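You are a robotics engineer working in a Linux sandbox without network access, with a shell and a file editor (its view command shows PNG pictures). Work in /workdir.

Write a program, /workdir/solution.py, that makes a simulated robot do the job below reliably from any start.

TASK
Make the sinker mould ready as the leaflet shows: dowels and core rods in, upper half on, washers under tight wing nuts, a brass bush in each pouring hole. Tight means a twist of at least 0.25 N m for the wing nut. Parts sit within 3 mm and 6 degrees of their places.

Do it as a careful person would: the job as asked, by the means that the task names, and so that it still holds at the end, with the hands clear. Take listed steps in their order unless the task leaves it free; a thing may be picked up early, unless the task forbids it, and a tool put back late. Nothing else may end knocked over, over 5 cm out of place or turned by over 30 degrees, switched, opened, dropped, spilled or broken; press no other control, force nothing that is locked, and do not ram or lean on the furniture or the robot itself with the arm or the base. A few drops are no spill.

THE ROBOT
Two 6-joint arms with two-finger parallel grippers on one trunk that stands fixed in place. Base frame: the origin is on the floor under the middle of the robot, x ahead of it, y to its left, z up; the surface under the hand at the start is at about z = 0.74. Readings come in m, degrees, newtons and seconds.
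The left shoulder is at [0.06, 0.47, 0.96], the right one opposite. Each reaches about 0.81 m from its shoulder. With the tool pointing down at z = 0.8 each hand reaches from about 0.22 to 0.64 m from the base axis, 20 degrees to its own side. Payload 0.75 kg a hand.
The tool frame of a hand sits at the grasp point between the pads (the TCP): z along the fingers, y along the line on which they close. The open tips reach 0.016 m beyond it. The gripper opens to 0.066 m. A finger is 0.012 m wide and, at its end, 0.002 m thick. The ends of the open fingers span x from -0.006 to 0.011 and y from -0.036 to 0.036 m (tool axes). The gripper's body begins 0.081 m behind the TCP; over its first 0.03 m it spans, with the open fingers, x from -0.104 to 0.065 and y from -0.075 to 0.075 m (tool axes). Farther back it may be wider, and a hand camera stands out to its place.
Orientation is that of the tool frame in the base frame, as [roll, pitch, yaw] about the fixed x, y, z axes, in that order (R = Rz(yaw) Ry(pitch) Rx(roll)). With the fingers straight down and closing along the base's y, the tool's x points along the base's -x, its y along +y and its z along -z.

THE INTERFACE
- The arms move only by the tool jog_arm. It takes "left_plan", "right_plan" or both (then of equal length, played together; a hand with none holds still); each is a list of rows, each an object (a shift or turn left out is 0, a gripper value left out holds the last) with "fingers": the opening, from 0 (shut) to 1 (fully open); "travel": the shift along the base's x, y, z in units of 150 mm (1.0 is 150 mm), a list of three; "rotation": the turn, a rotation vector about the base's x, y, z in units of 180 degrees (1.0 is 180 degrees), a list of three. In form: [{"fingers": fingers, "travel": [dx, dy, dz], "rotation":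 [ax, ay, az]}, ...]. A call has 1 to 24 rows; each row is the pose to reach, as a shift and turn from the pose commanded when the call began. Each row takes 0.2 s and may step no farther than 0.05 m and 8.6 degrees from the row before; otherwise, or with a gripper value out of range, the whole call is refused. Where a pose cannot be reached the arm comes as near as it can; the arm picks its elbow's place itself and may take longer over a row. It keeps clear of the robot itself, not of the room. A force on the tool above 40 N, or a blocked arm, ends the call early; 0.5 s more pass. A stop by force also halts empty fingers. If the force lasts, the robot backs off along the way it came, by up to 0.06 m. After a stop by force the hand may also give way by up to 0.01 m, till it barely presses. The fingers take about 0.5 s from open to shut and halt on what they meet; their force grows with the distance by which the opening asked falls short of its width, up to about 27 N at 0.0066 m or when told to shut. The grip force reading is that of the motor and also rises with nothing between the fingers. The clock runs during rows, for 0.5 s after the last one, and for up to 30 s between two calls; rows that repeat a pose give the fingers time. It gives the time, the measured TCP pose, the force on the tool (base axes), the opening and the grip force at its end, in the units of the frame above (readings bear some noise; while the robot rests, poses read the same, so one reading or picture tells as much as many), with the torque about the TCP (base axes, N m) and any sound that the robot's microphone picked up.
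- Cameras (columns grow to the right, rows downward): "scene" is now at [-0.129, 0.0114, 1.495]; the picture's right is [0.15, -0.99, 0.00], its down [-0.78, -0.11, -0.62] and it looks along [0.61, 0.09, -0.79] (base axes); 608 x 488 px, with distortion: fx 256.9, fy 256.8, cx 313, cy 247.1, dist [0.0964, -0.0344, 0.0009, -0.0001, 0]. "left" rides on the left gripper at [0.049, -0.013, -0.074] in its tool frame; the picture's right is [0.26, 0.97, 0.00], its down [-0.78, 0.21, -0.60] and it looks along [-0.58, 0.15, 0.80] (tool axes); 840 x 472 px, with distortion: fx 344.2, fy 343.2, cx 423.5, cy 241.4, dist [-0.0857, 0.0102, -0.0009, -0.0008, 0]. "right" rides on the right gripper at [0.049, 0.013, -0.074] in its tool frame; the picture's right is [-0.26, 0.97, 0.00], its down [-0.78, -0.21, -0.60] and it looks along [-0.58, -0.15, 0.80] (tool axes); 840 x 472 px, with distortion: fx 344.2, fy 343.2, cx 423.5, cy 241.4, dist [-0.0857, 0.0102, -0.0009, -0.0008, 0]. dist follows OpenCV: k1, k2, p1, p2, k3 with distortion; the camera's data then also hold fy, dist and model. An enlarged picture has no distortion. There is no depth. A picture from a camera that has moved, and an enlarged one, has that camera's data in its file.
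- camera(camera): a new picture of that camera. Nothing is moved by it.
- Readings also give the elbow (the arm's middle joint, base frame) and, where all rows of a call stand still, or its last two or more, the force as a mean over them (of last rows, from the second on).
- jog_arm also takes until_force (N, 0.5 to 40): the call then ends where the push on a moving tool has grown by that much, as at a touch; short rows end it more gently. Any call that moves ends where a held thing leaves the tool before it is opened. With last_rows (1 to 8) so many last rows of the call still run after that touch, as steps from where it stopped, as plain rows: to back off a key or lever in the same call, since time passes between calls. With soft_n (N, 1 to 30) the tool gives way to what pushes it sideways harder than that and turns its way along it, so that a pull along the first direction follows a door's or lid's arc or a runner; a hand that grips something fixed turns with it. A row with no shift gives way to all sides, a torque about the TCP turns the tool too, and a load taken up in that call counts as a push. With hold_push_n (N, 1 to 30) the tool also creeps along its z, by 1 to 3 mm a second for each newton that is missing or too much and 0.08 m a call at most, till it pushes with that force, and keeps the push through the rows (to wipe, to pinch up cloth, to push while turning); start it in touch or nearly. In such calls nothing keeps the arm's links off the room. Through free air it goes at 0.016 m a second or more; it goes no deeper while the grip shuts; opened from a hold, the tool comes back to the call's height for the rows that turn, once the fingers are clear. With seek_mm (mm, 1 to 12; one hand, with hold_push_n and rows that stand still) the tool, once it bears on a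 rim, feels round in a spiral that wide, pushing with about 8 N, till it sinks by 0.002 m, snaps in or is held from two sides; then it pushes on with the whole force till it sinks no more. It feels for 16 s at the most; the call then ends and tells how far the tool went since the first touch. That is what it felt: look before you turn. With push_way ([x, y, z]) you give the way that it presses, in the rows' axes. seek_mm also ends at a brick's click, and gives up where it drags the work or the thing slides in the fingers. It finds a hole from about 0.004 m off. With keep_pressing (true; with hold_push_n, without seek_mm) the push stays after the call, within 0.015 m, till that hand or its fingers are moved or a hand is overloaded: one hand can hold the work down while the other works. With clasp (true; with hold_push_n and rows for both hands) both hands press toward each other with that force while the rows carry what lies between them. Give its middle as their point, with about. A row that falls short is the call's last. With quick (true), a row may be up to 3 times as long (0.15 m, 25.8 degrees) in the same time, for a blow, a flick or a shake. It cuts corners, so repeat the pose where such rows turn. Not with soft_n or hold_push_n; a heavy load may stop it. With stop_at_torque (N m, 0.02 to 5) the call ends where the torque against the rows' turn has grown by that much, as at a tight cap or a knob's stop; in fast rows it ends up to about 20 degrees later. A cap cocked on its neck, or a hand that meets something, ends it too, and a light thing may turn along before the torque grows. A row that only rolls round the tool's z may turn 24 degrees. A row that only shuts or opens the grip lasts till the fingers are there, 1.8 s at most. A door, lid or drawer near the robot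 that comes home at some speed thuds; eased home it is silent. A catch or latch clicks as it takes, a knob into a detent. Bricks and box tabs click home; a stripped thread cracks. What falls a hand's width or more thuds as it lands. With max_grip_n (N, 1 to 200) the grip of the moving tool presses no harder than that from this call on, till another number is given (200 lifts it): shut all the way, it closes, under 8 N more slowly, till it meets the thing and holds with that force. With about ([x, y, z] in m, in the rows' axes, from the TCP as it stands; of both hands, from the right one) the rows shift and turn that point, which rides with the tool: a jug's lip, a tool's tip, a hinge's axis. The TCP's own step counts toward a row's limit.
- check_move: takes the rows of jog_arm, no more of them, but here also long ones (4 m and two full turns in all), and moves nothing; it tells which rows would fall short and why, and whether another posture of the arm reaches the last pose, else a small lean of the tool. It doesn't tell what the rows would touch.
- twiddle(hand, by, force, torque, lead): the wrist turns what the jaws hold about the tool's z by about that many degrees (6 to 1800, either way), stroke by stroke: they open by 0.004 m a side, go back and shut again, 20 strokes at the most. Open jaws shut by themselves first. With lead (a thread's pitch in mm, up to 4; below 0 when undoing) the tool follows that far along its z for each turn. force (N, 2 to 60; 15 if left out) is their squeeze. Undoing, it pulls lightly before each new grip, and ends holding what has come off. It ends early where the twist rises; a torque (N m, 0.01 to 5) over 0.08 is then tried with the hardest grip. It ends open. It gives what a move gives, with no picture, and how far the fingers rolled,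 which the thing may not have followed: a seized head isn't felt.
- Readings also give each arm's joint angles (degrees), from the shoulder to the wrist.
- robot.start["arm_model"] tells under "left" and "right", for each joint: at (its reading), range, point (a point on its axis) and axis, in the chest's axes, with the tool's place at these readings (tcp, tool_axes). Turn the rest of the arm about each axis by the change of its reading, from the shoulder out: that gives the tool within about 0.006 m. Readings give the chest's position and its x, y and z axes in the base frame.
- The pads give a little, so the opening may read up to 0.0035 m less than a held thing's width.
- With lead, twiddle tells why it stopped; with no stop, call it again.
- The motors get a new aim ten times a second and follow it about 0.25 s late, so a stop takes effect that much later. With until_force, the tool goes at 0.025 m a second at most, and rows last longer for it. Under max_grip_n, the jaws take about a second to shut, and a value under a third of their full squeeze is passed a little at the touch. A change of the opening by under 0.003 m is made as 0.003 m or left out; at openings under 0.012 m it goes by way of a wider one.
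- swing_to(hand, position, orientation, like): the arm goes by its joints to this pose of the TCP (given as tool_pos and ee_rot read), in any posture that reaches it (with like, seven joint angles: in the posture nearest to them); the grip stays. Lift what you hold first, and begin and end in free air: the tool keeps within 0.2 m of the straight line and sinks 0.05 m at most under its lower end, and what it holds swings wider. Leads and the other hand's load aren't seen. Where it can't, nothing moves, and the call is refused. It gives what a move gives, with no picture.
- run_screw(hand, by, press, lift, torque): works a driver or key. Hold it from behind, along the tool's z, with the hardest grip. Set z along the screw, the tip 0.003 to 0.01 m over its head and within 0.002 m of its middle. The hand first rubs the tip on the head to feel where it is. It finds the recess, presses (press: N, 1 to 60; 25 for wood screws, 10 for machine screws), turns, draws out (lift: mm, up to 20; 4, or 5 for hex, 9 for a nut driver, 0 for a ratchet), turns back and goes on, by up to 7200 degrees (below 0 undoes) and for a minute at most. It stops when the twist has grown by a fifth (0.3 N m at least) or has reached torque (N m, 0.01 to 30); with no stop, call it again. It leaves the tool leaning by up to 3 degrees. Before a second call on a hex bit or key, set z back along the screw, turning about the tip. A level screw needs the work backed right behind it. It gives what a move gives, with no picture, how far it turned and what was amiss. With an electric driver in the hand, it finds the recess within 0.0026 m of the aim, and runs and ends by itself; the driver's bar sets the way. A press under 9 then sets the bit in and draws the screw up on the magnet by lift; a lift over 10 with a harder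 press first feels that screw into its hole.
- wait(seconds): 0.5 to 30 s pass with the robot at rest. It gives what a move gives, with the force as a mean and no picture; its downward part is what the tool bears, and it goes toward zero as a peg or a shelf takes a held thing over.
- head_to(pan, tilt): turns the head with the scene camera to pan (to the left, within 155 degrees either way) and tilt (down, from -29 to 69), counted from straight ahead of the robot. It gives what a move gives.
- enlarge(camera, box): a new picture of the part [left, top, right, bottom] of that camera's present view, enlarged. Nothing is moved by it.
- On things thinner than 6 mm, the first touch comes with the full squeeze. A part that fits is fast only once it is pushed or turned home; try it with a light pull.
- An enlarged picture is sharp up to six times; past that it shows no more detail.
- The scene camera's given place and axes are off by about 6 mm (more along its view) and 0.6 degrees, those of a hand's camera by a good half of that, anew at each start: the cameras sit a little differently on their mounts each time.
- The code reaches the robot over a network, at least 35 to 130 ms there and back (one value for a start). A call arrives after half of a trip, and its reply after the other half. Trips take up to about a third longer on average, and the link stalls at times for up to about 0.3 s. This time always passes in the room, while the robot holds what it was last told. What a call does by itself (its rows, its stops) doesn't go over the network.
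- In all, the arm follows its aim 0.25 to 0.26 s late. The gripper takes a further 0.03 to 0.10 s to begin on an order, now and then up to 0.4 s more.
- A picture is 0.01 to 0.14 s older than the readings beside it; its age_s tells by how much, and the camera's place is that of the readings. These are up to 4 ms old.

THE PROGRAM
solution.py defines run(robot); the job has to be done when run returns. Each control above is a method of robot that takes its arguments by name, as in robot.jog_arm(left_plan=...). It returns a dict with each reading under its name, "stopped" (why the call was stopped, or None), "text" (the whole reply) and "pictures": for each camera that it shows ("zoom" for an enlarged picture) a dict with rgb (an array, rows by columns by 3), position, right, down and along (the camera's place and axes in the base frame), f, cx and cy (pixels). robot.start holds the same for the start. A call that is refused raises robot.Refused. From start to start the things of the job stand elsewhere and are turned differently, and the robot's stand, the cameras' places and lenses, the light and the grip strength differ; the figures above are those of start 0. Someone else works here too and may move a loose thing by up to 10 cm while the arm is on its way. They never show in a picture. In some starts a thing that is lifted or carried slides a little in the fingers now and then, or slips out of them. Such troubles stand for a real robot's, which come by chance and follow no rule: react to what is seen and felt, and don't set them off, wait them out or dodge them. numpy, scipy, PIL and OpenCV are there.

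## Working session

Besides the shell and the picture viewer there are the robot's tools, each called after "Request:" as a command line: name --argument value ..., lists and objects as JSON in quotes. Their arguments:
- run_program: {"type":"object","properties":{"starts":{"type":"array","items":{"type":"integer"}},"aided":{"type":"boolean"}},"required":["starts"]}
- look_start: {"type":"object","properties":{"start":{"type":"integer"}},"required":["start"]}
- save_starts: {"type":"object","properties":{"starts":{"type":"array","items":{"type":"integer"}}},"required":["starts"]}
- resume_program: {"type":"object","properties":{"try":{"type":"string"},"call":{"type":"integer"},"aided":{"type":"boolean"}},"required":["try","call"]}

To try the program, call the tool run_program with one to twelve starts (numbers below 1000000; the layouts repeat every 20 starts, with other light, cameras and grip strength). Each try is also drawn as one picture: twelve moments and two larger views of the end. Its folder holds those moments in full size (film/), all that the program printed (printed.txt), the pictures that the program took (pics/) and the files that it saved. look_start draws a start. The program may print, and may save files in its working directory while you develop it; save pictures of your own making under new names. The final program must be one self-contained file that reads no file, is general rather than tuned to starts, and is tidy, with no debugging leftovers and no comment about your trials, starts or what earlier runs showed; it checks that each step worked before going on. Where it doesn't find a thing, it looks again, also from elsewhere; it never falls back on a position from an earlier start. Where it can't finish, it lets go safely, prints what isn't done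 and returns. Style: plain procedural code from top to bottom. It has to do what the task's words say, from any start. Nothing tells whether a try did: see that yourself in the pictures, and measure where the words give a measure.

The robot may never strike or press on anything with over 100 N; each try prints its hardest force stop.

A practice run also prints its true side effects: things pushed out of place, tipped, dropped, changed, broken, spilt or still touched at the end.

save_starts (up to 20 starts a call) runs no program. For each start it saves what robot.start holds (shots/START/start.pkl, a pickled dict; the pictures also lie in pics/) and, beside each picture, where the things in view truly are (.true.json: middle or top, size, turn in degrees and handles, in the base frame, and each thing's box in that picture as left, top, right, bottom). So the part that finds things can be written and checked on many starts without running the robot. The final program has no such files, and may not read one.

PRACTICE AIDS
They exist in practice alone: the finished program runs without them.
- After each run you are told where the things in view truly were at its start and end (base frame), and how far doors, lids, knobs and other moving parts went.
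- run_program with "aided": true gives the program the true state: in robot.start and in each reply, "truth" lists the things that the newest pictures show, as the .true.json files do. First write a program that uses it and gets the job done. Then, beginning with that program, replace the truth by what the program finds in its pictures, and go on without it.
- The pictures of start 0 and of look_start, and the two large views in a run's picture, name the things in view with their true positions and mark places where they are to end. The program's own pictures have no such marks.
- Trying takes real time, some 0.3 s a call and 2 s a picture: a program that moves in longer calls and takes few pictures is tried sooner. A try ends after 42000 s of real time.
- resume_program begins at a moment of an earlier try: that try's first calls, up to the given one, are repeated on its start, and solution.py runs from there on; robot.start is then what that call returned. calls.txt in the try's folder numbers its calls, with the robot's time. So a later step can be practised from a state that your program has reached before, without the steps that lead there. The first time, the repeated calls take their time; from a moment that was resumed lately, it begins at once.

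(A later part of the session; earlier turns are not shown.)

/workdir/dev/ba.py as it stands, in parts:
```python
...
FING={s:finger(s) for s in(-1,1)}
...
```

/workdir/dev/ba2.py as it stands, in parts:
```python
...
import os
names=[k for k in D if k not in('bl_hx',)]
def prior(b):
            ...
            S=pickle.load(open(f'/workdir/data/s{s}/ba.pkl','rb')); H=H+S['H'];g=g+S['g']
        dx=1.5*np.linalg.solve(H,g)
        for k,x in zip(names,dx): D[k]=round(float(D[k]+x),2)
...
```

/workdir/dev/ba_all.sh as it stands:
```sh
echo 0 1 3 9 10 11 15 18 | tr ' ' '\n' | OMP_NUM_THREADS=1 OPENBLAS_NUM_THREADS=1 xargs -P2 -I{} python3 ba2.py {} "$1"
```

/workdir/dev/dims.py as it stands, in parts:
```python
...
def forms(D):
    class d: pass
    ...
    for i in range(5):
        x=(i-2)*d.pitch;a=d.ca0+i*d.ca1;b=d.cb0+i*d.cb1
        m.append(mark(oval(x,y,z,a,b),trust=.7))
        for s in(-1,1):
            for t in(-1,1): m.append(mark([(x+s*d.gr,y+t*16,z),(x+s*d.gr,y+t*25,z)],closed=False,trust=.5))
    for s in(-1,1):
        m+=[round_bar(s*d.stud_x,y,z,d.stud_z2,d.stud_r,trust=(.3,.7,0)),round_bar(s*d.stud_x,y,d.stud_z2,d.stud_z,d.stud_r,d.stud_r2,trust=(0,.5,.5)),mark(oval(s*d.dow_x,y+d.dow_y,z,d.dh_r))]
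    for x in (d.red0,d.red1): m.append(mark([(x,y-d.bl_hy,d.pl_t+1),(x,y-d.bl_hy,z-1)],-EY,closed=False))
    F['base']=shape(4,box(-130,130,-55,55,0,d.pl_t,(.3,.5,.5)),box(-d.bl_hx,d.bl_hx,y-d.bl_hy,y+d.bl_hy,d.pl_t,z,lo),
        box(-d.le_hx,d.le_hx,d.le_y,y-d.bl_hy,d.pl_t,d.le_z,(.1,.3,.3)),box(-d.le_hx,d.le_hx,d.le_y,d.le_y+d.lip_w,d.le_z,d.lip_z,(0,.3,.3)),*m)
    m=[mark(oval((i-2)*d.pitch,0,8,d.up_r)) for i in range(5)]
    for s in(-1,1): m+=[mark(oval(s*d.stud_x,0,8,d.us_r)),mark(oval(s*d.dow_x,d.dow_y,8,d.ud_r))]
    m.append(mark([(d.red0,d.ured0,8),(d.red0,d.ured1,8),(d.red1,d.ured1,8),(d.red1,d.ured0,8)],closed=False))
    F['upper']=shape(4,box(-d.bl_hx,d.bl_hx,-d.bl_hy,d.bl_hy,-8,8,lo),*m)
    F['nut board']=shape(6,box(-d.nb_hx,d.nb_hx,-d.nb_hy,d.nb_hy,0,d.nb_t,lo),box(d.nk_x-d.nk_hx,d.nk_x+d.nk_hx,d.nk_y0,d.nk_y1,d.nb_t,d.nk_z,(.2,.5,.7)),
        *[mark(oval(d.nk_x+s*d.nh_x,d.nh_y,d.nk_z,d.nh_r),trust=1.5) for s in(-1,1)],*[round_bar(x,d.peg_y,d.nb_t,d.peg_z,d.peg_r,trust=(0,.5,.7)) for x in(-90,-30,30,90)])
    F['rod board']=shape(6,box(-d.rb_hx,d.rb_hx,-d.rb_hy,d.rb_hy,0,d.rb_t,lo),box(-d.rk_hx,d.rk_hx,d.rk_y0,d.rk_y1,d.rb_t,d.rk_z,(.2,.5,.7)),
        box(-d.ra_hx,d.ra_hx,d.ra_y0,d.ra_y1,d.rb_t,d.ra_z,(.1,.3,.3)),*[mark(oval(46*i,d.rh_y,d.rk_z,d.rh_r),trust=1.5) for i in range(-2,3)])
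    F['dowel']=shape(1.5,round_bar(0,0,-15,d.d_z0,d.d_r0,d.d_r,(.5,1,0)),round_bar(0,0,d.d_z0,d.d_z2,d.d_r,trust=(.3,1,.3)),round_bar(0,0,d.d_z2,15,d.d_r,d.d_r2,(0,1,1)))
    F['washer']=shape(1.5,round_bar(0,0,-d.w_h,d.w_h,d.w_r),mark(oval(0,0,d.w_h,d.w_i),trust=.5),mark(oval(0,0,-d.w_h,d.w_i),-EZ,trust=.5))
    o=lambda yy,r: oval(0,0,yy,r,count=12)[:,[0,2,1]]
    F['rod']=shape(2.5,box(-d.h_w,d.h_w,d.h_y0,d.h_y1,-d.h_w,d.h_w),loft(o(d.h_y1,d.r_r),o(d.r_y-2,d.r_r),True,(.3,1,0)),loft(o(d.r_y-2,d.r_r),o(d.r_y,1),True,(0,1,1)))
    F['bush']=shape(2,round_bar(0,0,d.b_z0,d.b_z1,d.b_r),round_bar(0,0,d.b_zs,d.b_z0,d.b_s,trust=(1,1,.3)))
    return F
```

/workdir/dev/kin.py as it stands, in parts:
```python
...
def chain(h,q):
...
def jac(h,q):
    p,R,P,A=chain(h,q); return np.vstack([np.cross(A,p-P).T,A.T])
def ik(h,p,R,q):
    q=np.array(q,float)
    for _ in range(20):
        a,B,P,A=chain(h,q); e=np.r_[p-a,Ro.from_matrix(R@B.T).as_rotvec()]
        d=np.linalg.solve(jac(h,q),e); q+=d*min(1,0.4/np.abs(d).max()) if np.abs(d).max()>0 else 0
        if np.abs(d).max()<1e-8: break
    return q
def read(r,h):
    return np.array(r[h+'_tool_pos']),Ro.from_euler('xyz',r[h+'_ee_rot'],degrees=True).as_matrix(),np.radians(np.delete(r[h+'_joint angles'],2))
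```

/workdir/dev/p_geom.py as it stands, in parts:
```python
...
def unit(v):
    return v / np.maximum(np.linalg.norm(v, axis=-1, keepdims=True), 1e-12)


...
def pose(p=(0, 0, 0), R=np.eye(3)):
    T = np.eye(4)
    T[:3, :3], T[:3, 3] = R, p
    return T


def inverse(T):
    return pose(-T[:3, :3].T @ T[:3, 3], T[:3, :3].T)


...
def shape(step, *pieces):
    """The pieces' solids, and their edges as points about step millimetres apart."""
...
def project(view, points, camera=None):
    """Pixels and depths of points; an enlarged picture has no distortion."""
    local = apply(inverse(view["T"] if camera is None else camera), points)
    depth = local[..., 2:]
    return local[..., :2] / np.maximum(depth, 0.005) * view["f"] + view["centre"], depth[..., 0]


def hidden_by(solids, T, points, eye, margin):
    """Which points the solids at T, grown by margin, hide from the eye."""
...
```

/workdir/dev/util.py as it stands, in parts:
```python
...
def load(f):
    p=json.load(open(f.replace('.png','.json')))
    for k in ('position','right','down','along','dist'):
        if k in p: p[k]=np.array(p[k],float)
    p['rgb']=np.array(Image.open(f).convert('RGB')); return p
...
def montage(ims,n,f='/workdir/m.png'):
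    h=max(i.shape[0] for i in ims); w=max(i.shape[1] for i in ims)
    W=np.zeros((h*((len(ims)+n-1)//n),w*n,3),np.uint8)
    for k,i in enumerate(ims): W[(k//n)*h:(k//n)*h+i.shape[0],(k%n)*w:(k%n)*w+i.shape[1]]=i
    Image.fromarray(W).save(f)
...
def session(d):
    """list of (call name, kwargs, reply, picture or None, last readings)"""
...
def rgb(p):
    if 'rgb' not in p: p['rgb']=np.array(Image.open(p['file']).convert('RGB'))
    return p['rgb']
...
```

```bash
cd /workdir/dev; python3 - <<'E'
import json
D=json.load(open('dims.json')); D.update(gr=2.2,r_r=2,w_i=4.4,w_h=2.5,stud_r=4,b_r=11,d_r=5,d_r0=4.4,d_r2=3.8,stud_r2=3.2); json.dump(D,open('dims.json','w'))
E
sed -i 's/dx=1.5\*np.linalg.solve/dx=1.2*np.linalg.solve/' ba2.py
for sg in "(2,2)" "(1.5,1.5)" "(1.5,)" "(1.2,)" "(1.2,)" "(1,)" "(1,)"; do bash ba_all.sh "$sg" > /tmp/o.txt; python3 ba2.py dims; done; bash ba_all.sh "(1,)"; python3 ba2.py dims 1
```

```text
1.127968338291406 
0.9037590435482961 
0.46038092462975794 
0.25558255660080803 
0.18355987877150645 
0.32736194769778487 
0.2511533760186429 
1 6 7 7 8 8 6 7 7 8 8 7 7 7 7 6 6 6 7 6 7 6 7 7 7 6 7 7 7 7 7 7 7 7 7 7 8 7 7 7 8 7 7 7 8 8 8 8 8
0 8 8 7 8 8 8 8 7 8 8 8 7 7 7 7 7 7 8 7 7 7 8 7 8 7 7 7 7 7 6 7 8 7 7 7 8 7 7 7 7 7 7 7 7 7 7 7
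9 7 7 7 8 8 8 7 7 8 8 7 7 8 8 7 8 8 7 7 7 8 7 7 7 7 7 8 8 7 8 8 7 8 7 8 7 7 8 7 7 8 7 8 8 8 8 8 8
3 8 8 7 8 0 8 8 7 8 8 7 7 7 7 7 8 8 7 8 8 7 7 8 7 8 8 8 8 8 7 8 7 8 7 7 7 8 8 8 7 8 7 7 8 7 7 8 7
11 8 7 7 7 7 8 8 7 8 8 7 7 7 8 7 7 7 7 7 7 7 7 7 7 7 7 7 7 7 8 7 7 8 8 8 7 7 7 7 7 8 7 8 7 8 7 7 7
10 8 8 7 8 8 8 8 7 8 7 7 7 7 8 7 8 7 7 8 7 7 8 7 7 7 7 7 7 7 7 7 7 7 7 7 7 7 7 7 8 7 7 7 7 7 7 6 7
18 8 8 7 7 4 8 8 7 8 8 7 8 8 7 8 8 7 8 8 8 7 7 7 8 7 8 7 8 8 8 8 7 7 8 7 8 7 7 8 8 7 8 7 7 8 8 8 8
15 8 8 7 8 8 8 8 7 8 8 7 7 8 8 8 7 8 7 7 7 7 7 8 8 7 8 8 7 8 8 7 8 7 7 7 7 7 7 8 8 7 8 7 8 7 7 7 7
0.1436397729813044 pl_t=8.88 bl_y=17.94 bl_z=31.41 bl_hx=120 bl_hy=26.12 stud_x=106.03 stud_r=3.85 stud_z=59.97 stud_r2=2.96 stud_z2=58.0 dow_x=89.03 dow_y=15.03 dh_r=5.08 pitch=34.02 gr=2.14 le_hx=83.86 le_y=-44.86 le_z=24.26 lip_z=27.22 lip_w=3.42 ca0=6.47 ca1=0.74 cb0=9.7 cb1=1.1 red0=-112.11 red1=-99.99 us_r=4.71 ud_r=5.31 up_r=5.19 ured0=-25.0 ured1=-16.96 nb_hx=129.84 nb_hy=109.87 nb_t=11.23 nk_hx=44.87 nk_x=-0.05 nk_y0=-24.96 nk_y1=0.93 nk_z=21.47 nh_x=24.98 nh_y=-12.01 nh_r=5.6 peg_y=-65.26 peg_z=15.8 peg_r=2.59 rb_hx=129.95 rb_hy=109.87 rb_t=10.86 rk_hx=114.94 rk_y0=52.05 rk_y1=77.92 rk_z=21.12 rh_y=65.06 rh_r=5.62 ra_hx=114.96 ra_y0=-14.89 ra_y1=-9.1 ra_z=15.58 d_r=4.71 d_r2=3.76 d_z2=12.43 d_r0=2.79 d_z0=-13.57 w_r=10.86 w_i=2.68 w_h=1.87 h_w=6.11 h_y0=-43.93 h_y1=-14.53 r_r=1.75 r_y=44.17 b_r=10.79 b_z0=-3.44 b_z1=10.58 b_s=4.37 b_zs=-10.95 b_i=10.0
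```

```bash
cd /workdir/dev; cat > crops.py <<'E'
from ba import *
def load(s):
    P,L=session(f'../data/s{s}'); P=[p for p in P if p['zoom']]; S=pickle.load(open(f'../data/s{s}/ba.pkl','rb'))
    for p,T in zip(P,S['V']): p['T']=T; p['centre']=np.array([p['cx'],p['cy']])
    return P,S
def crop(p,X,half=.022,size=240):
    (u,v),d=project(p,X); r=half*p['f']/d; H,W=rgb(p).shape[:2]
    if d<.05 or not(r*.6<u<W-r*.6 and r*.6<v<H-r*.6): return None
    M=np.array([[2*r/size,0,u-r],[0,2*r/size,v-r]]); im=cv2.warpAffine(rgb(p),M,(size,size),flags=cv2.INTER_CUBIC|cv2.WARP_INVERSE_MAP)
    return (255*(im/255)**.65).astype(np.uint8)
if __name__=='__main__':
  out=[]
  for kind,cnt in(('washer',14),('dowel',7),('bush',7)):
    C=[]
    for s in (0,1,3,9,10,11,15,18):
        P,S=load(s)
        for k,T in zip(S['kinds'],S['B']):
            if k!=kind: continue
            c=[]
            for p,i in zip(P,S['info']):
                if p['cam']=='scene': continue
                X=T[:3,3]; d=p['T'][:3,3]-X; el=d[2]/np.linalg.norm(d)
                bl=any(hidden_by(FING[k]['solids'],p['T']@inverse(i['mount'])@pose([0,k*p['read'][p['cam']+'_opening']/2,0]),X[None],p['T'][:3,3],.006)[0] for k in(-1,1))
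                if bl: continue
                im=crop(p,X)
                if im is not None: c.append((project(p,X)[1]*el,im))
                p.pop('rgb',0)
            if c: C.append(min(c,key=lambda x:x[0]))
    C.sort(key=lambda x:x[0]); out+=[c[1] for c in C[:cnt]]
  montage(out,7)
E
python3 crops.py
```

```text
(no output)
```

View /workdir/m.png

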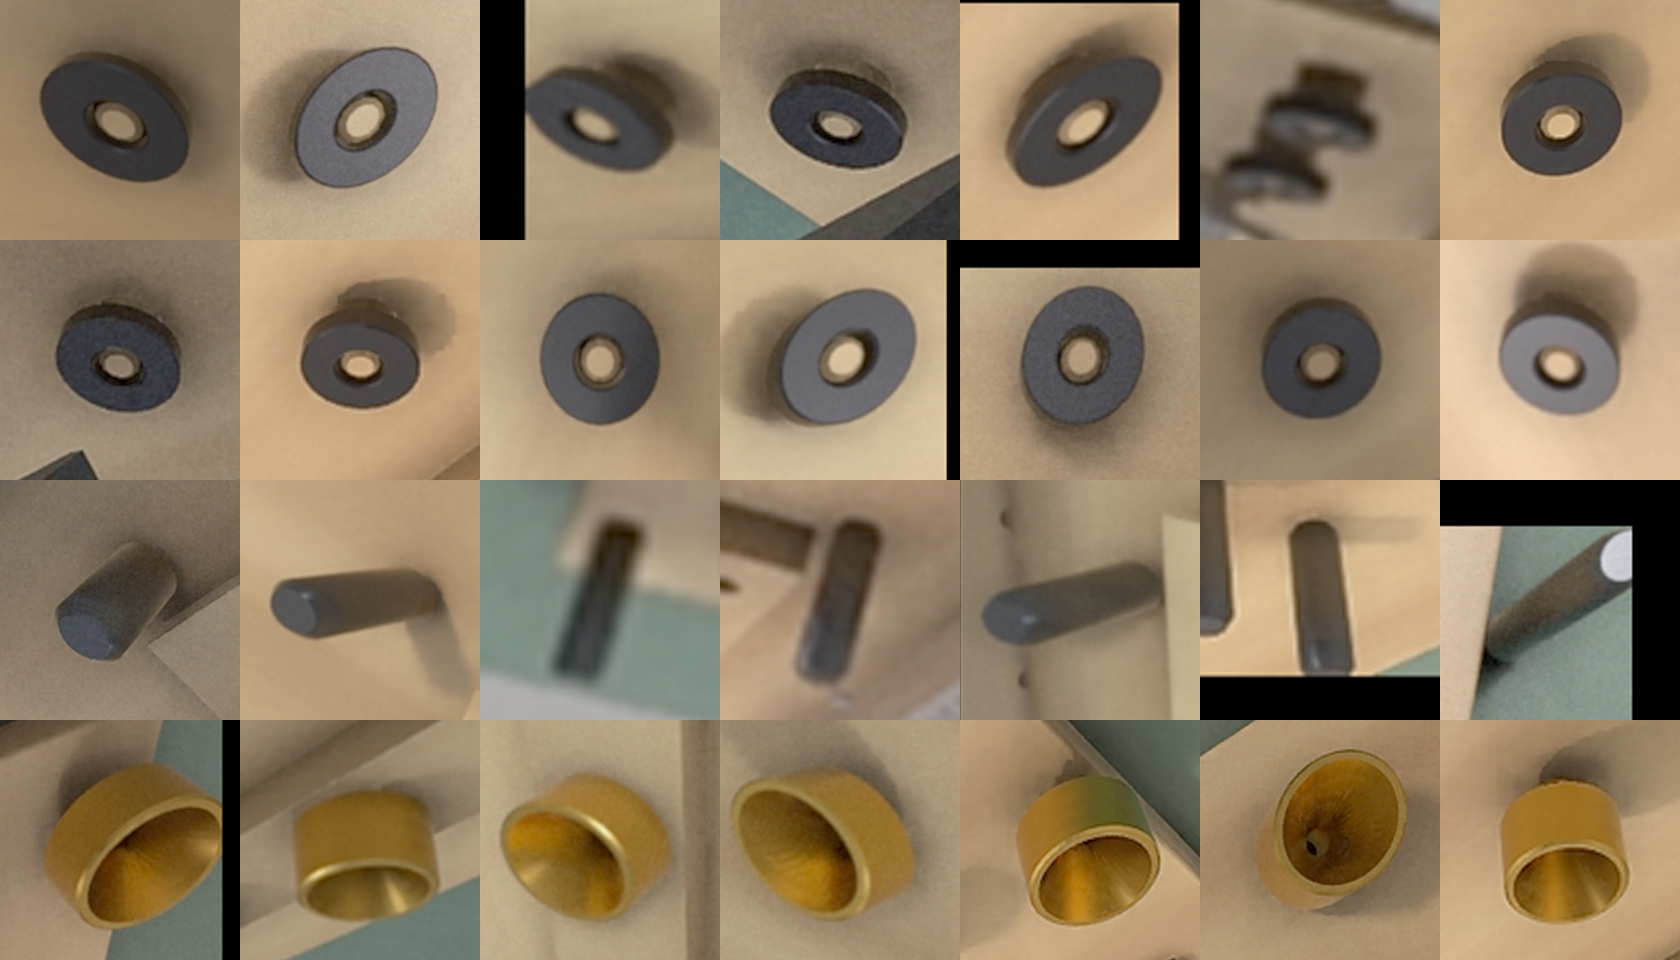

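```bash
cd /workdir/dev; python3 - <<'E'
import json,glob
S={}
for f in glob.glob('../shots/*/pics/*.true.json'):
    t=json.load(open(f)); t=t if isinstance(t,list) else t['things']
    for x in t:
        S.setdefault(x['name'],[]).append((f,x))
for k,v in S.items(): print(k,len(v),sorted(set(tuple(x['size']) for f,x in v if x.get('tilt',0)==0))[:4])
N={}
for f,x in S['wing nut']:
    s=int(f.split('/')[2]); N[(s%20,tuple(x['centre']))]=(x['yaw'],x['tilt'],x['size'])
for k in sorted(N): print(k,N[k])
print(sorted(set((int(f.split('/')[2])%20,x['centre'][2]) for f,x in S['thick washer'])))
E
```

```text
sinker mould base 72 [(0.26, 0.11, 0.06)]
core rod 360 [(0.013, 0.088, 0.013)]
brass sprue bush 360 [(0.022, 0.022, 0.023)]
upper mould half 72 [(0.24, 0.052, 0.016)]
steel dowel 144 [(0.01, 0.01, 0.03)]
thick washer 144 [(0.022, 0.022, 0.005)]Traceback (most recent call last):
  File "<stdin>", line 9, in <module>
KeyError: 'wing nut'
```

```bash
cd /workdir/dev; cat > nuts.py <<'E'
from crops import *
def ray(p,uv,z):
    d=p['T'][:3,:3]@np.r_[(np.array(uv)-p['centre'])/p['f'],1]; o=p['T'][:3,3]; return o+d*(z-o[2])/d[2]
NUT={}
for s in (0,1,3,9,10,11,15,18):
    P,S=load(s); found=[]
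    for p in P[:10]:
        im=cv2.GaussianBlur(rgb(p).astype(np.float32),(0,0),1.5); up=[T for k,T in zip(S['kinds'],S['B']) if k=='base'][0]
        sat=(im.max(2)-im.min(2))/(im.max(2)+1); m=((sat<.1)&(im.max(2)>110)).astype(np.uint8)
        m=cv2.morphologyEx(m,cv2.MORPH_CLOSE,np.ones((11,11)))
        n,lab,st,c=cv2.connectedComponentsWithStats(m)
        for i in range(1,n):
            X=ray(p,c[i],.757)
            if 450<st[i,4]<2200 and max(st[i,2:4])<90 and X[1]<-.0 and .28<X[0]<.7 and X[1]>-.55 and all(np.linalg.norm(X-f)>.02 for f in found) and all(np.linalg.norm(X-T[:3,3])>.02 for T in S['B']): found.append(X)
    print(s,[f.round(3).tolist() for f in found]); NUT[s]=found
pickle.dump(NUT,open('nuts0.pkl','wb'))
C=[]
for s in NUT:
    P,S=load(s)
    for X in NUT[s]:
        c=[]
        for p,i in zip(P,S['info']):
            if p['cam']=='scene': continue
            if any(hidden_by(FING[k]['solids'],p['T']@inverse(i['mount'])@pose([0,k*p['read'][p['cam']+'_opening']/2,0]),X[None],p['T'][:3,3],.008)[0] for k in(-1,1)): continue
            im=crop(p,X,.027,280); p.pop('rgb',0)
            if im is not None: c.append((project(p,X)[1],im))
        c.sort(key=lambda x:x[0]); C+=c[:2]
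C.sort(key=lambda x:x[0]); montage([c[1] for c in C[:18]],6)
E
python3 nuts.py
```

```text
0 [[0.377, -0.38, 0.757], [0.281, -0.253, 0.757]]
1 []
3 [[0.546, -0.323, 0.757], [0.405, -0.227, 0.757], [0.561, -0.056, 0.757]]
9 [[0.563, -0.266, 0.757], [0.511, -0.318, 0.757]]
10 [[0.575, -0.201, 0.757]]
11 []
15 []
18 [[0.435, -0.057, 0.757], [0.405, -0.078, 0.757]]
```

View /workdir/m.png

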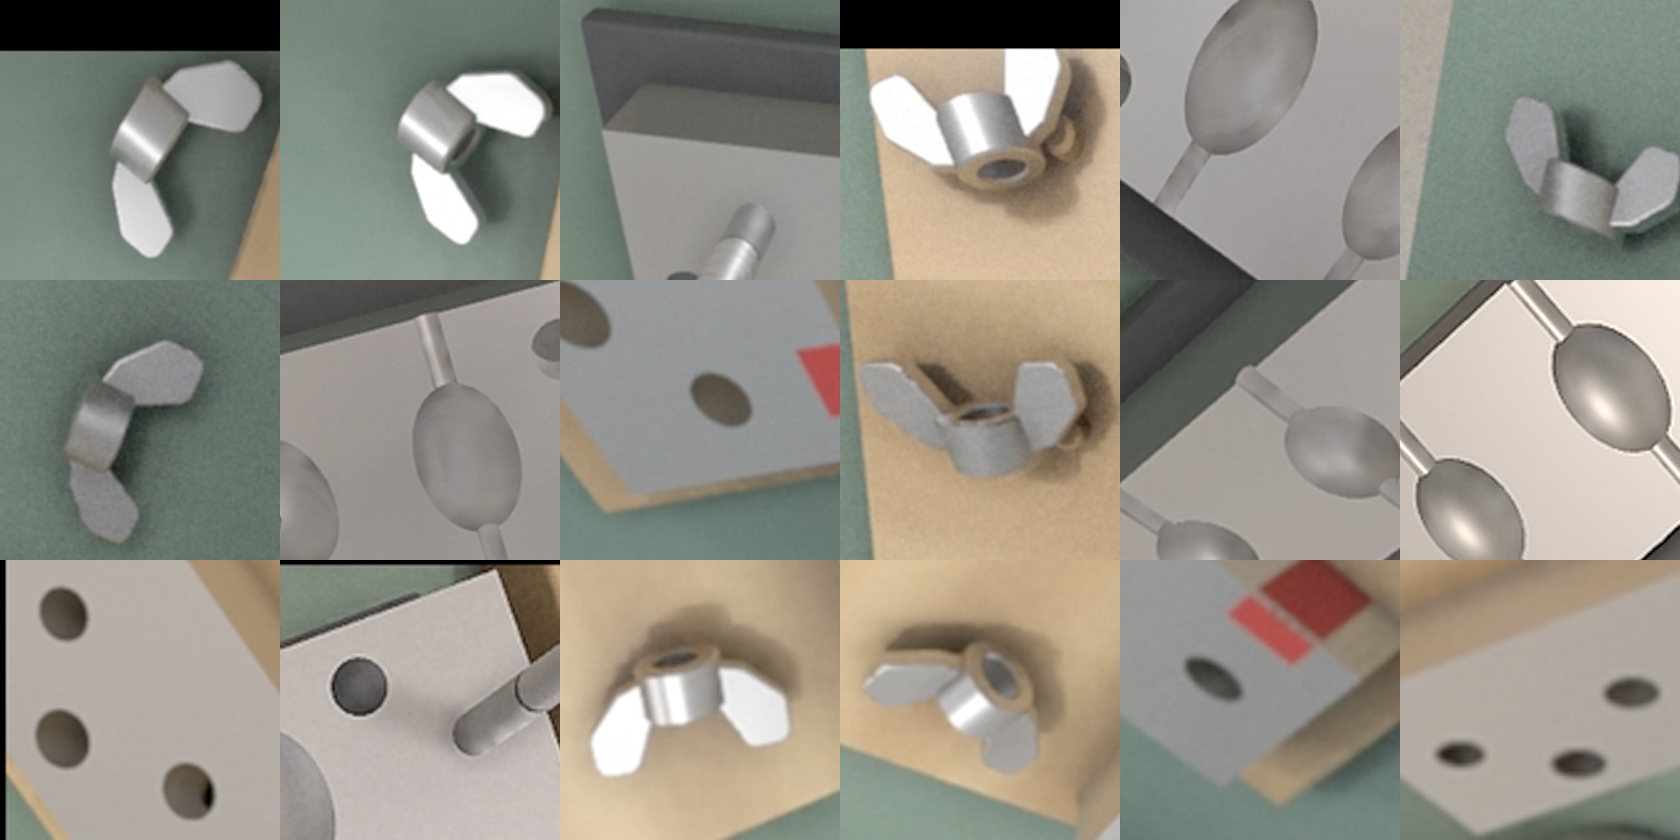

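```bash
cd /workdir/dev; python3 - <<'E'
import json,re
D=json.load(open('dims.json')); D.update(nb_t=12,rb_t=12,nk_z=22,rk_z=22,ra_z=16.3,peg_z=16.5,w_i=4.5,w_h=2.2,bl_z=32,pl_t=9.6,le_z=25,lip_z=28,d_r0=4.2,d_z0=-14.3); json.dump(D,open('dims.json','w'))
s=open('dims.py').read()
s=s.replace("0,d.nb_t,lo)","0,d.nb_t,(0,.3,1))").replace("0,d.rb_t,lo)","0,d.rb_t,(0,.3,1))").replace("0,d.pl_t,(.3,.5,.5))","0,d.pl_t,(.05,.3,.5))")
open('dims.py','w').write(s)
s=open('ba2.py').read().replace("not in('bl_hx',)","not in('bl_hx','nb_t','rb_t','w_i','stud_z')")
open('ba2.py','w').write(s)
E
for sg in "(2,1.5)" "(1.5,)" "(1.2,)" "(1,)" "(1,)"; do bash ba_all.sh "$sg" > /tmp/o.txt; python3 ba2.py dims; done; bash ba_all.sh "(1,)" > /tmp/o.txt; python3 ba2.py dims 1;  bash ba_all.sh "(1,1)" > /tmp/o.txt
```

```text
1.1801177031002195 
0.612782319247422 
0.6145318039371633 
0.17925870581727935 
0.15494812704630337 
0.1340714692236709 pl_t=9.75 bl_y=17.93 bl_z=32.23 bl_hx=120 bl_hy=26.11 stud_x=106.03 stud_r=3.86 stud_z=59.97 stud_r2=3.16 stud_z2=59.76 dow_x=89.02 dow_y=15.03 dh_r=5.07 pitch=34.02 gr=2.14 le_hx=83.84 le_y=-44.84 le_z=25.11 lip_z=28.11 lip_w=3.42 ca0=6.47 ca1=0.74 cb0=9.69 cb1=1.1 red0=-112.1 red1=-99.98 us_r=4.71 ud_r=5.31 up_r=5.19 ured0=-25.0 ured1=-16.96 nb_hx=129.84 nb_hy=109.84 nb_t=12 nk_hx=44.87 nk_x=-0.02 nk_y0=-24.91 nk_y1=0.98 nk_z=22.13 nh_x=24.99 nh_y=-11.96 nh_r=5.6 peg_y=-65.19 peg_z=16.59 peg_r=2.56 rb_hx=129.93 rb_hy=109.83 rb_t=12 rk_hx=114.92 rk_y0=52.03 rk_y1=77.9 rk_z=22.19 rh_y=65.04 rh_r=5.62 ra_hx=114.93 ra_y0=-14.9 ra_y1=-9.1 ra_z=16.62 d_r=4.71 d_r2=3.76 d_z2=12.59 d_r0=2.56 d_z0=-13.48 w_r=10.85 w_i=4.5 w_h=1.94 h_w=6.11 h_y0=-43.93 h_y1=-14.54 r_r=1.75 r_y=44.15 b_r=10.52 b_z0=-2.88 b_z1=12.41 b_s=4.31 b_zs=-10.01 b_i=10.0
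```

```bash
cd /workdir/dev; cat > kerr.py <<'E'
from ba import *
def data():
  R={}
  for s in (0,1,3,9,10,11,15,18):
    S=pickle.load(open(f'../data/s{s}/ba.pkl','rb'))
    for T,i in zip(S['V'],S['info']):
        h=i['camera']
        if h=='scene' or i['sup']<60: continue
        p,Rr,q=kin.read(i['read'],h); Tr=pose(p,Rr); q=kin.ik(h,p,Rr,q)
        Tt=T@inverse(i['mount']); e=gap(Tt,Tr); C=np.linalg.inv(i['H']); A=np.eye(6); d=Tt[:3,3]-T[:3,3]; A[:3,3:]=np.cross(np.eye(3),d).T
        R.setdefault((s,h),[]).append(dict(q=q,e=e,C=A@C@A.T,Tt=Tt,Tr=Tr,read=i['read']))
  return R
if __name__=='__main__':
  R=data()
  for k,L in R.items():
    dq=np.array([kin.ik(k[1],r['Tt'][:3,3],r['Tt'][:3,:3],r['q'])-r['q'] for r in L])/DEG
    print(k,len(L),np.median(dq,0),dq.std(0),np.sqrt(np.median([np.diag(r['C']) for r in L],0))*np.repeat([1e3,57],3))
  for k in ((0,'right'),(9,'left')):
    for r in R[k]: print((r['q']/DEG).round(0),(kin.ik(k[1],r['Tt'][:3,3],r['Tt'][:3,:3],r['q'])-r['q'])/DEG)
E
python3 kerr.py
```

```text
(0, 'left') 18 [ 0.83 -0.11  0.03 -1.25 -0.57  1.65] [0.1  0.17 0.37 0.23 0.33 0.18] [0.19 0.14 0.12 0.07 0.08 0.03]
(0, 'right') 19 [ 0.2  -1.44  2.18  1.92 -3.47  2.78] [0.35 0.4  0.91 0.47 0.69 0.82] [0.22 0.19 0.19 0.07 0.1  0.03]
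(1, 'left') 19 [ 1.45  0.27 -0.21 -3.13 -0.14  1.63] [0.2  0.34 0.58 0.26 0.38 0.35] [0.31 0.23 0.2  0.1  0.13 0.04]
(1, 'right') 19 [-1.36  1.71 -3.46  1.6   5.32 -3.77] [0.36 0.6  1.13 0.46 0.77 0.96] [0.2  0.19 0.18 0.1  0.1  0.04]
(3, 'left') 19 [ 0.66  0.45 -0.68 -2.09  0.83  1.24] [0.19 0.41 0.6  0.39 0.48 0.48] [0.26 0.23 0.19 0.08 0.14 0.03]
(3, 'right') 19 [-1.28  1.11 -2.07  1.34  3.41 -1.73] [0.33 0.33 0.52 0.54 0.38 0.49] [0.3  0.26 0.3  0.1  0.13 0.05]
(9, 'left') 19 [ 0.46  0.81 -1.18 -2.52  1.81 -2.87] [0.29 0.24 0.34 0.31 0.35 0.47] [0.21 0.19 0.22 0.07 0.09 0.03]
(9, 'right') 19 [-0.18 -0.53  1.08  1.09 -1.26 -2.18] [0.15 0.33 0.69 0.34 0.54 0.41] [0.22 0.26 0.23 0.1  0.11 0.05]
(10, 'left') 19 [-1.91 -0.77  1.02  4.96 -0.6  -0.83] [0.21 0.4  0.73 0.29 0.52 0.39] [0.3  0.23 0.18 0.08 0.11 0.04]
(10, 'right') 19 [ 0.73 -0.75  1.15 -1.18 -1.75 -2.39] [0.15 0.2  0.37 0.19 0.33 0.2 ] [0.24 0.26 0.2  0.09 0.11 0.05]
(11, 'left') 19 [ 0.3  -2.07  3.21  1.72 -4.96 -2.69] [0.28 0.51 1.25 0.18 0.86 0.5 ] [0.22 0.17 0.22 0.08 0.09 0.03]
(11, 'right') 19 [ 0.45 -0.25  0.56 -1.14 -0.9   1.6 ] [0.06 0.2  0.34 0.21 0.33 0.22] [0.24 0.23 0.2  0.08 0.1  0.03]
(15, 'left') 19 [ 1.57  1.43 -1.39 -4.73  1.79 -2.52] [0.44 0.63 1.19 0.18 0.89 0.54] [0.23 0.18 0.25 0.06 0.11 0.04]
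(15, 'right') 19 [-0.29 -0.62  0.81  1.46 -1.22 -1.53] [0.08 0.12 0.35 0.27 0.31 0.33] [0.29 0.24 0.29 0.09 0.16 0.05]
(18, 'left') 19 [ 2.32 -2.79  3.7  -2.84 -6.03  4.08] [0.52 1.12 2.43 0.86 1.43 1.08] [0.21 0.18 0.19 0.06 0.06 0.03]
(18, 'right') 19 [ 0.25  0.1  -0.12 -0.77  0.07 -2.94] [0.14 0.14 0.22 0.23 0.24 0.23] [0.31 0.23 0.23 0.1  0.13 0.04]
[  53.   30.   91.  -15.   40. -132.] [ 0.21 -1.35  2.35  1.84 -4.19  2.93]
[  48.   30.   88.   -4.   52. -107.] [ 0.22 -1.61  2.76  1.95 -4.42  2.68]
[ 55.  18. 119. -54.  44. -71.] [ 0.55 -1.19  1.94  1.09 -3.35  4.06]
[ 43.  37.  79. -26.  80. -56.] [ 0.19 -1.84  3.36  1.68 -4.28  3.35]
[ 51.  50.  51.  -0.  78. -20.] [ 0.28 -2.2   4.04  1.77 -4.77  2.82]
[ 31.  18.  96.  -6.  86. -19.] [ 0.2  -1.58  2.46  1.71 -3.7   2.78]
[ 38.   8. 119.  -0.  58.   0.] [ 0.43 -1.21  1.57  1.8  -2.97  2.91]
[24. 41. 72.  2. 91.  4.] [-0.02 -1.99  3.79  1.66 -4.53  2.42]
[59. 50. 46.  0. 93. 13.] [ 0.41 -1.93  3.53  1.78 -4.4   3.  ]
[ 61.  21. 108. -11.  33.  36.] [ 0.72 -0.63  0.73  1.18 -2.72  3.78]
[46. 45. 61. 26. 81. 43.] [ 0.29 -1.67  3.08  1.93 -4.22  2.04]
[ 12.  26. 102.  28.  68.  52.] [-0.34 -1.12  2.18  1.92 -3.32  1.6 ]
[ 10.  14. 122.  48.  31.  95.] [-0.69 -1.06  1.85  3.   -2.63  0.5 ]
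[ 64.  -6. 129. -27.  58.  96.] [ 0.79 -0.81  0.68  2.34 -2.25  3.05]
[ 59.  47.  48.  -5.  82. 111.] [ 0.16 -1.94  3.36  2.07 -4.11  2.84]
[ 37.  11. 108.   5.  49. 160.] [-0.1  -1.41  2.05  2.52 -3.45  1.86]
[ 37.  11. 108.   5.  49. 160.] [-0.14 -1.44  2.03  2.53 -3.4   1.85]
[ 37.  11. 109.   6.  49. 159.] [-0.15 -1.41  1.98  2.54 -3.38  1.83]
[ 37.  11. 109.   5.  50. 160.] [-0.1  -1.45  2.08  2.52 -3.47  1.87]
[  36.   25.   95.    3.   47. -151.] [ 0.65  0.71 -1.18 -2.65  1.81 -2.56]
[  66.    7.  123.  -48.   30. -123.] [ 0.03  0.59 -0.91 -1.33  1.19 -4.37]
[ 60.  38.  78. -32.  69. -74.] [ 0.51  0.89 -1.42 -2.73  1.89 -3.33]
[ 28.   8. 123.  -4.  51. -71.] [ 0.56  0.75 -1.07 -2.54  1.65 -2.82]
[ 35.  24.  91.   9.  77. -47.] [ 0.46  1.01 -1.53 -2.63  2.08 -2.87]
[ 35.  29.  82. -11. 104. -19.] [ 0.68  0.63 -1.05 -2.88  1.7  -2.79]
[ 10.  12. 108.  -3.  71. -12.] [ 0.92  1.03 -1.46 -2.72  2.04 -2.43]
[35. 34. 85. 11. 78. -8.] [ 0.55  0.77 -1.27 -2.74  1.92 -2.62]
[ 47. -35. 152.   5.  40.  -8.] [ 0.09  1.47 -0.98 -2.38  1.26 -3.29]
[ 2. 33. 91. 15. 90. 21.] [ 0.87  0.53 -1.09 -2.52  1.76 -2.32]
[43. 36. 70.  9. 94. 32.] [ 0.42  1.23 -2.08 -2.61  2.64 -2.76]
[ 14.  -2. 123.  15.  65.  71.] [ 0.87  0.84 -1.   -2.59  1.58 -2.43]
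[ 32.   7. 119.  -1.  55.  92.] [ 0.33  0.82 -1.16 -2.39  1.93 -3.03]
[ 63.  -4. 128. -26.  62. 106.] [-0.22  0.56 -0.72 -2.34  1.25 -3.65]
[ 23.  17. 103.   1.  61. 117.] [ 0.65  0.55 -0.93 -2.47  1.72 -2.74]
[ 51.  35.  68.  -9.  95. 150.] [ 0.28  0.81 -1.55 -2.38  2.06 -3.2 ]
[ 52.  35.  67. -10.  96. 150.] [ 0.33  0.94 -1.72 -2.46  2.2  -3.17]
[ 52.  35.  67. -10.  96. 150.] [ 0.31  0.64 -1.25 -2.43  1.8  -3.1 ]
[ 52.  35.  67. -10.  96. 150.] [ 0.28  0.95 -1.8  -2.4   2.2  -3.21]
```

```bash
cd /workdir/dev; python3 - <<'E'
from kerr import *
R=data()
for k in ((0,'right'),(18,'left'),(10,'left')):
    print(k)
    for r in R[k][:16]: 
        M=r['Tr'][:3,:3]; print((r['q']/DEG).round(0),(r['Tr'][:3,3]).round(2),(r['e'][:3]*1e3).round(1),(r['e'][3:]/DEG).round(1),(M.T@r['e'][:3]*1e3).round(1),(M.T@r['e'][3:]/DEG).round(1))
E
```

```text
(0, 'right')
[  53.   30.   91.  -15.   40. -132.] [ 0.4  -0.07  0.85] [-5.8  6.5  2.9] [ 4.7  0.4 -2.6] [-2.8 -8.  -3.6] [3.4 1.  4. ]
[  48.   30.   88.   -4.   52. -107.] [ 0.4  -0.1   0.85] [-4.5  6.3  2.3] [ 4.1 -0.5 -3.2] [-6.4 -4.4 -2.4] [ 3.6 -0.6  3.7]
[ 55.  18. 119. -54.  44. -71.] [ 0.38 -0.21  0.85] [-11.1   5.4  -3.8] [ 4.8  0.9 -1.8] [-12.   -2.6  -4.1] [ 2.6 -2.1  4. ]
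[ 43.  37.  79. -26.  80. -56.] [ 0.45 -0.23  0.86] [-6.5  5.  -5. ] [ 3.7 -1.6 -1.9] [-8.3  4.6  1.1] [ 1.4 -3.1  2.9]
[ 51.  50.  51.  -0.  78. -20.] [ 0.42 -0.03  0.85] [-5.2  7.3  1.2] [ 3.4 -0.4 -3. ] [-5.2  7.4 -1.2] [-0.7 -3.3  3. ]
[ 31.  18.  96.  -6.  86. -19.] [ 0.38 -0.31  0.92] [-3.9  6.2 -3.8] [ 2.3 -2.2 -2.8] [-3.6  6.8  2.8] [-0.7 -3.2  2.7]
[ 38.   8. 119.  -0.  58.   0.] [ 0.32 -0.27  0.87] [-3.3  7.1  0.1] [ 2.6 -1.3 -3.6] [-1.8  7.6 -0.2] [-1.6 -2.6  3.5]
[24. 41. 72.  2. 91.  4.] [ 0.46 -0.28  0.85] [-3.6  4.5 -3.8] [ 1.6 -2.2 -3.1] [0.2 5.5 4.2] [-1.9 -2.6  2.5]
[59. 50. 46.  0. 93. 13.] [ 0.34 -0.01  0.88] [-6.8  8.3 -0.5] [ 3.1 -0.2 -2.8] [-1.3 10.6  0. ] [-2.4 -2.3  2.6]
[ 61.  21. 108. -11.  33.  36.] [ 0.3  -0.07  0.85] [-5.7  9.1  4.1] [ 3.8  0.8 -3.2] [-1.5 11.  -3.1] [-2.4 -1.6  4.1]
[46. 45. 61. 26. 81. 43.] [ 0.36 -0.03  0.86] [-2.9  7.5  1.7] [ 1.8 -0.2 -3.9] [3.4 7.3 1.3] [-3.2 -0.8  2.8]
[ 12.  26. 102.  28.  68.  52.] [ 0.41 -0.31  0.84] [ 1.5  1.2 -1.3] [ 0.4 -1.1 -4.2] [-0.5  1.9  1.1] [-3.  -0.2  3.1]
[ 10.  14. 122.  48.  31.  95.] [ 0.45 -0.33  0.85] [ 1.4 -7.5  1.5] [ 0.9 -0.6 -4.7] [-3.8  5.3 -4.1] [-2.4  1.2  4. ]
[ 64.  -6. 129. -27.  58.  96.] [ 0.25 -0.24  0.92] [-9.4  8.3 -1.8] [ 4.1  1.  -2.5] [11.2  5.1 -2.8] [-2.4  2.2  3.6]
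[ 59.  47.  48.  -5.  82. 111.] [0.37 0.01 0.9 ] [-6.1  7.2  1.5] [ 3.7  0.5 -2.6] [ 9.3 -0.  -2.1] [-1.7  2.9  2.9]
[ 37.  11. 108.   5.  49. 160.] [ 0.39 -0.21  0.9 ] [-1.9  4.6  2.6] [ 3.5 -0.7 -3.5] [ 3.1 -4.2 -1.9] [0.8 3.3 3.7]
(18, 'left')
[  52.   38.   62.   -3.   71. -163.] [0.41 0.04 0.91] [ -8.4 -13.4   2.1] [-2.4 -4.6  0.2] [ 1.3 15.8 -2. ] [ 0.7  5.2 -0.1]
[ 11.  17.  98.  -1.  67. -92.] [0.46 0.39 0.9 ] [-1.  -1.5  1.1] [ 1.5 -5.3 -0.2] [-1.6 -0.7 -1.1] [-4.8  2.6  0.1]
[ 10.  -7. 146.  28.  35. -78.] [0.3  0.37 0.85] [-3.2  4.5  0.4] [ 2.3 -4.2  0.4] [ 5.  -1.  -2.1] [-4.6  0.3  1.2]
[ 44.  49.  45.  -2.  91. -40.] [0.46 0.09 0.89] [ -7.2 -10.   -1.6] [-1.2 -5.4  0.5] [-9.3 -8.1  1.1] [-5.2 -1.8 -0.9]
[ 29.  18. 109.  -7.  69. -26.] [0.37 0.33 0.86] [-2.  -5.7 -2.5] [-0.4 -5.5 -1.1] [-4.4 -4.7  1.4] [-4.7 -3.2 -0.1]
[ 24.  -8. 139.   6.  34. -16.] [0.33 0.34 0.88] [-2.8 -5.3  4.7] [-0.2 -4.8 -0.5] [-2.1 -6.  -4.3] [-2.4 -4.   1.2]
[ 47.  26.  89.  15.  63. -14.] [0.34 0.1  0.88] [-7.  -8.3 -2.2] [-0.9 -5.   0.9] [-2.4 -9.7  4.7] [-3.5 -3.7  0.2]
[ 27. -13. 145.   2.  26.  -4.] [0.32 0.33 0.88] [-4.5 -8.   7.3] [-1.1 -4.7 -0.8] [-2.9 -9.1 -6.7] [-0.9 -4.6  1.3]
[ 26. -15. 143.  -0.  44.   2.] [0.28 0.36 0.89] [-1.5 -5.5  3.3] [-0.5 -5.  -0.6] [-1.4 -5.6 -3.2] [-1.5 -4.7  0.8]
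[ 29.   3. 120.   7.  69.  29.] [0.3  0.31 0.9 ] [-2.1 -3.7 -3. ] [ 0.6 -5.2  0.1] [ 1.6 -3.6  3.4] [-0.2 -5.2 -0.2]
[57. 30. 91. -5. 45. 40.] [0.35 0.05 0.85] [-12.8 -15.1   3.3] [-3.  -3.8 -0.9] [  6.1 -18.8  -3. ] [ 1.8 -4.5  0.9]
[60. 31. 78. -1. 80. 42.] [0.29 0.08 0.89] [ -8.8 -13.2  -3.6] [-2.5 -4.8 -0. ] [  3.7 -15.7   2.1] [ 0.9 -5.3 -0.6]
[ 80.  26.  97. -30.  54.  74.] [0.22 0.04 0.85] [-21.3 -18.9   0.8] [-4.3 -1.5 -2.5] [ 10.1 -25.   -9.2] [ 4.  -3.3  0.5]
[41. 46. 60. 33. 62. 98.] [0.45 0.01 0.88] [-7.7 -7.4 -2.5] [ 0.5 -3.9  2.1] [6.8 5.  7. ] [ 4.  -1.9  0.3]
[ 18.   3. 121.  12.  52. 117.] [0.37 0.33 0.89] [-1.8 -0.9  1. ] [ 0.8 -4.9  0.3] [ 0.5  2.  -0.8] [4.9 0.7 0.7]
[ 44.  50.  41. -15. 110. 142.] [0.45 0.16 0.92] [-5.3 -9.3 -3.9] [-1.  -5.7 -0.3] [9.  6.9 0.2] [ 5.1  2.1 -2.1]
(10, 'left')
[  48.   37.   70.   -3.   67. -113.] [0.43 0.08 0.88] [-2.5  2.3  1.4] [-3.4  2.9  2.6] [-1.5 -2.9 -1.8] [-2.1 -3.6 -3.1]
[  49.   54.   42.    1.   84. -101.] [0.43 0.03 0.86] [-2.3  2.1  2.9] [-3.5  3.2  1.7] [-0.9 -3.  -2.8] [-1.4 -4.5 -1.7]
[ 11.  14. 118.  35.  49. -99.] [0.41 0.32 0.85] [8.4 0.7 7.6] [-3.7  0.1  4.5] [-3.2  8.2 -7.2] [-1.6 -3.9 -4.1]
[ 26.  12. 110. -28.  56. -93.] [0.45 0.37 0.9 ] [-6.3  3.3 -4.9] [-4.   1.5  3.7] [-3.9 -6.6  4. ] [-0.2 -4.1 -3.9]
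[ 54.  35.  79. -12.  58. -86.] [0.39 0.07 0.86] [-1.9  4.1 -0.4] [-2.7  3.3  3.1] [ 0.7 -4.5 -0.1] [ 0.2 -3.8 -3.7]
[ 40.  12. 119. -27.  54. -74.] [0.37 0.3  0.86] [-6.4  4.1 -3.8] [-3.1  2.4  4.2] [-2.5 -7.4  3.3] [ 1.3 -4.1 -3.9]
[ 41.  27.  80.   2.  70. -67.] [0.42 0.14 0.91] [-2.1 -0.2  2.9] [-3.7  2.7  2.6] [-1.  -1.9 -2.9] [ 1.3 -4.3 -2.7]
[ 43.  39.  64.   2.  68. -63.] [0.47 0.08 0.9 ] [-0.6  2.   3.8] [-3.5  2.9  2.2] [ 1.4 -0.5 -4.1] [ 1.6 -3.8 -3. ]
[ 24.  24.  88. -10.  80. -44.] [0.46 0.34 0.9 ] [-4.3 -1.6 -1.5] [-4.5  1.6  2.9] [-0.5 -4.5  1.6] [ 3.7 -3.8 -1.9]
[ 44.  51.  40.  -4.  95. -42.] [0.47 0.1  0.89] [-2.6  1.4  1.1] [-3.7  3.4  1.2] [ 1.7 -2.5 -0.9] [ 3.7 -3.5 -0.7]
[ 34.  26.  95.  -7.  83. -17.] [0.38 0.29 0.87] [-4.5 -3.2 -0.5] [-3.6  2.7  3.7] [-0.1 -5.5  0.6] [ 5.5 -1.3 -1.5]
[ 43.  18. 101.  -2.  72. -12.] [0.34 0.22 0.89] [-4.2 -1.7  0.7] [-3.4  3.   3.4] [ 1.1 -4.4 -0.4] [ 4.9 -1.2 -2.5]
[ 33.  16. 101.   9.  64.  99.] [0.38 0.23 0.9 ] [-0.5 -0.8  3.8] [-4.7  2.1  3.3] [ 1.4  0.3 -3.6] [ 0.1  5.2 -3.1]
[ 21.  23.  99.   3.  59. 100.] [0.46 0.31 0.86] [-0.1  0.2  2.3] [-4.7  1.2  3.6] [-0.1  0.2 -2.3] [-0.2  4.9 -3.5]
[ 77.  24.  89. -17.  58. 100.] [0.22 0.   0.91] [-1.9  5.  -1.6] [-1.1  4.5  3. ] [0.7 5.6 0.4] [-1.   4.  -3.8]
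[ 36.  29.  78.  -1.  77. 157.] [0.45 0.2  0.91] [-3.1  0.2  1.7] [-4.6  2.3  2.3] [-1.8  2.5 -1.6] [-4.4  2.8 -2.1]
```

```bash
cd /workdir/dev; cat > kfit.py <<'E'
from kerr import *
R=data()
def grav(h,q):
    p,Rt,P,A=kin.chain(h,q); g=np.array([0,0,-9.81]); 
    pts=[((P[1]+P[2])/2+0*P[2],.8,2),((P[2]+P[3])/2,.75,3),(P[3]+.09*Rt[:,2],.9,5),]
    t=np.zeros(6)
    for c,m,n in pts:
        for j in range(n): t[j]+=A[j]@np.cross(c-P[j],m*g)
    return t
def cols(h,r,x,groups):
    q=r['q']+x[:6]; p,Rt,P,A=kin.chain(h,q); J=kin.jac(h,q); C=[J]; S=[np.full(6,.05)]
    Z=np.zeros((3,3)); I=np.eye(3)
    if 'tool' in groups: C.append(np.vstack([Rt,Z])); S.append([.002]*3)
    if 'toolr' in groups: C.append(np.vstack([Z,Rt])); S.append([.01]*3)
    if 'base' in groups: C.append(np.vstack([I,Z])); S.append([.01]*3)
    if 'baser' in groups: C.append(np.vstack([np.cross(I,p-P[0]).T,I])); S.append([.02]*3)
    if 'len' in groups: C.append(np.vstack([np.c_[unit(P[2]-P[1]),unit(P[3]-P[2])],Z[:,:2]])); S.append([.005]*2)
    if 'grav' in groups: C.append((J*grav(h,q))[:,1:5]); S.append([.01]*4)
    if 'gain' in groups: C.append(J*(q-[.6,.4,1.6,0,1.1,0])); S.append([.02]*6)
    if 'sin' in groups: C+=[J*np.sin(q),J*np.cos(q)]; S+=[[.02]*6]*2
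    return np.hstack(C),np.concatenate(S),gap(r['Tt'],pose(p,Rt))
def fit(k,groups):
    h=k[1]; x=None
    for it in range(4):
        x0=np.zeros(6) if x is None else x[:6]; H=0;g=0;rows=[]
        for r in R[k][:-2]:
            C,S,e=cols(h,r,x0,groups); e=e+C[:,:6]@x0; W=np.linalg.inv(r['C']+np.diag([.0003]*3+[.001]*3)**2); H=H+C.T@W@C; g=g+C.T@W@e; rows.append((C,e))
        x=np.linalg.solve(H+np.diag(1/S**2),g)
    return x,np.array([e-C@x for C,e in rows])
if __name__=='__main__':
  for groups in ([],['tool'],['tool','toolr'],['base'],['tool','base'],['tool','grav'],['tool','base','baser'],['tool','base','len'],['tool','base','grav'],['tool','gain'],['tool','base','gain'],['tool','base','sin'],['tool','toolr','base','baser','len','grav','gain']):
    E=np.vstack([fit(k,groups)[1] for k in R]); print(groups,np.sqrt((E**2).mean(0))*np.repeat([1e3,57.3],3))
E
python3 kfit.py
```

```text
[] [1.49 1.78 1.3  0.24 0.31 0.16]
['tool'] [1.44 1.7  1.21 0.24 0.32 0.16]
['tool', 'toolr'] [1.42 1.69 1.19 0.22 0.29 0.15]
['base'] [0.69 0.7  0.63 0.2  0.24 0.11]
['tool', 'base'] [0.58 0.59 0.62 0.2  0.24 0.11]
['tool', 'grav'] [1.16 1.58 0.84 0.28 0.28 0.13]
['tool', 'base', 'baser'] [0.5  0.53 0.43 0.18 0.19 0.11]
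['tool', 'base', 'len'] [0.55 0.57 0.6  0.2  0.23 0.11]
['tool', 'base', 'grav'] [0.51 0.56 0.57 0.18 0.2  0.11]
['tool', 'gain'] [0.93 1.21 0.86 0.28 0.28 0.16]
['tool', 'base', 'gain'] [0.49 0.55 0.56 0.18 0.2  0.09]
['tool', 'base', 'sin'] [0.47 0.54 0.54 0.18 0.2  0.09]
['tool', 'toolr', 'base', 'baser', 'len', 'grav', 'gain'] [0.39 0.41 0.35 0.09 0.12 0.08]
```

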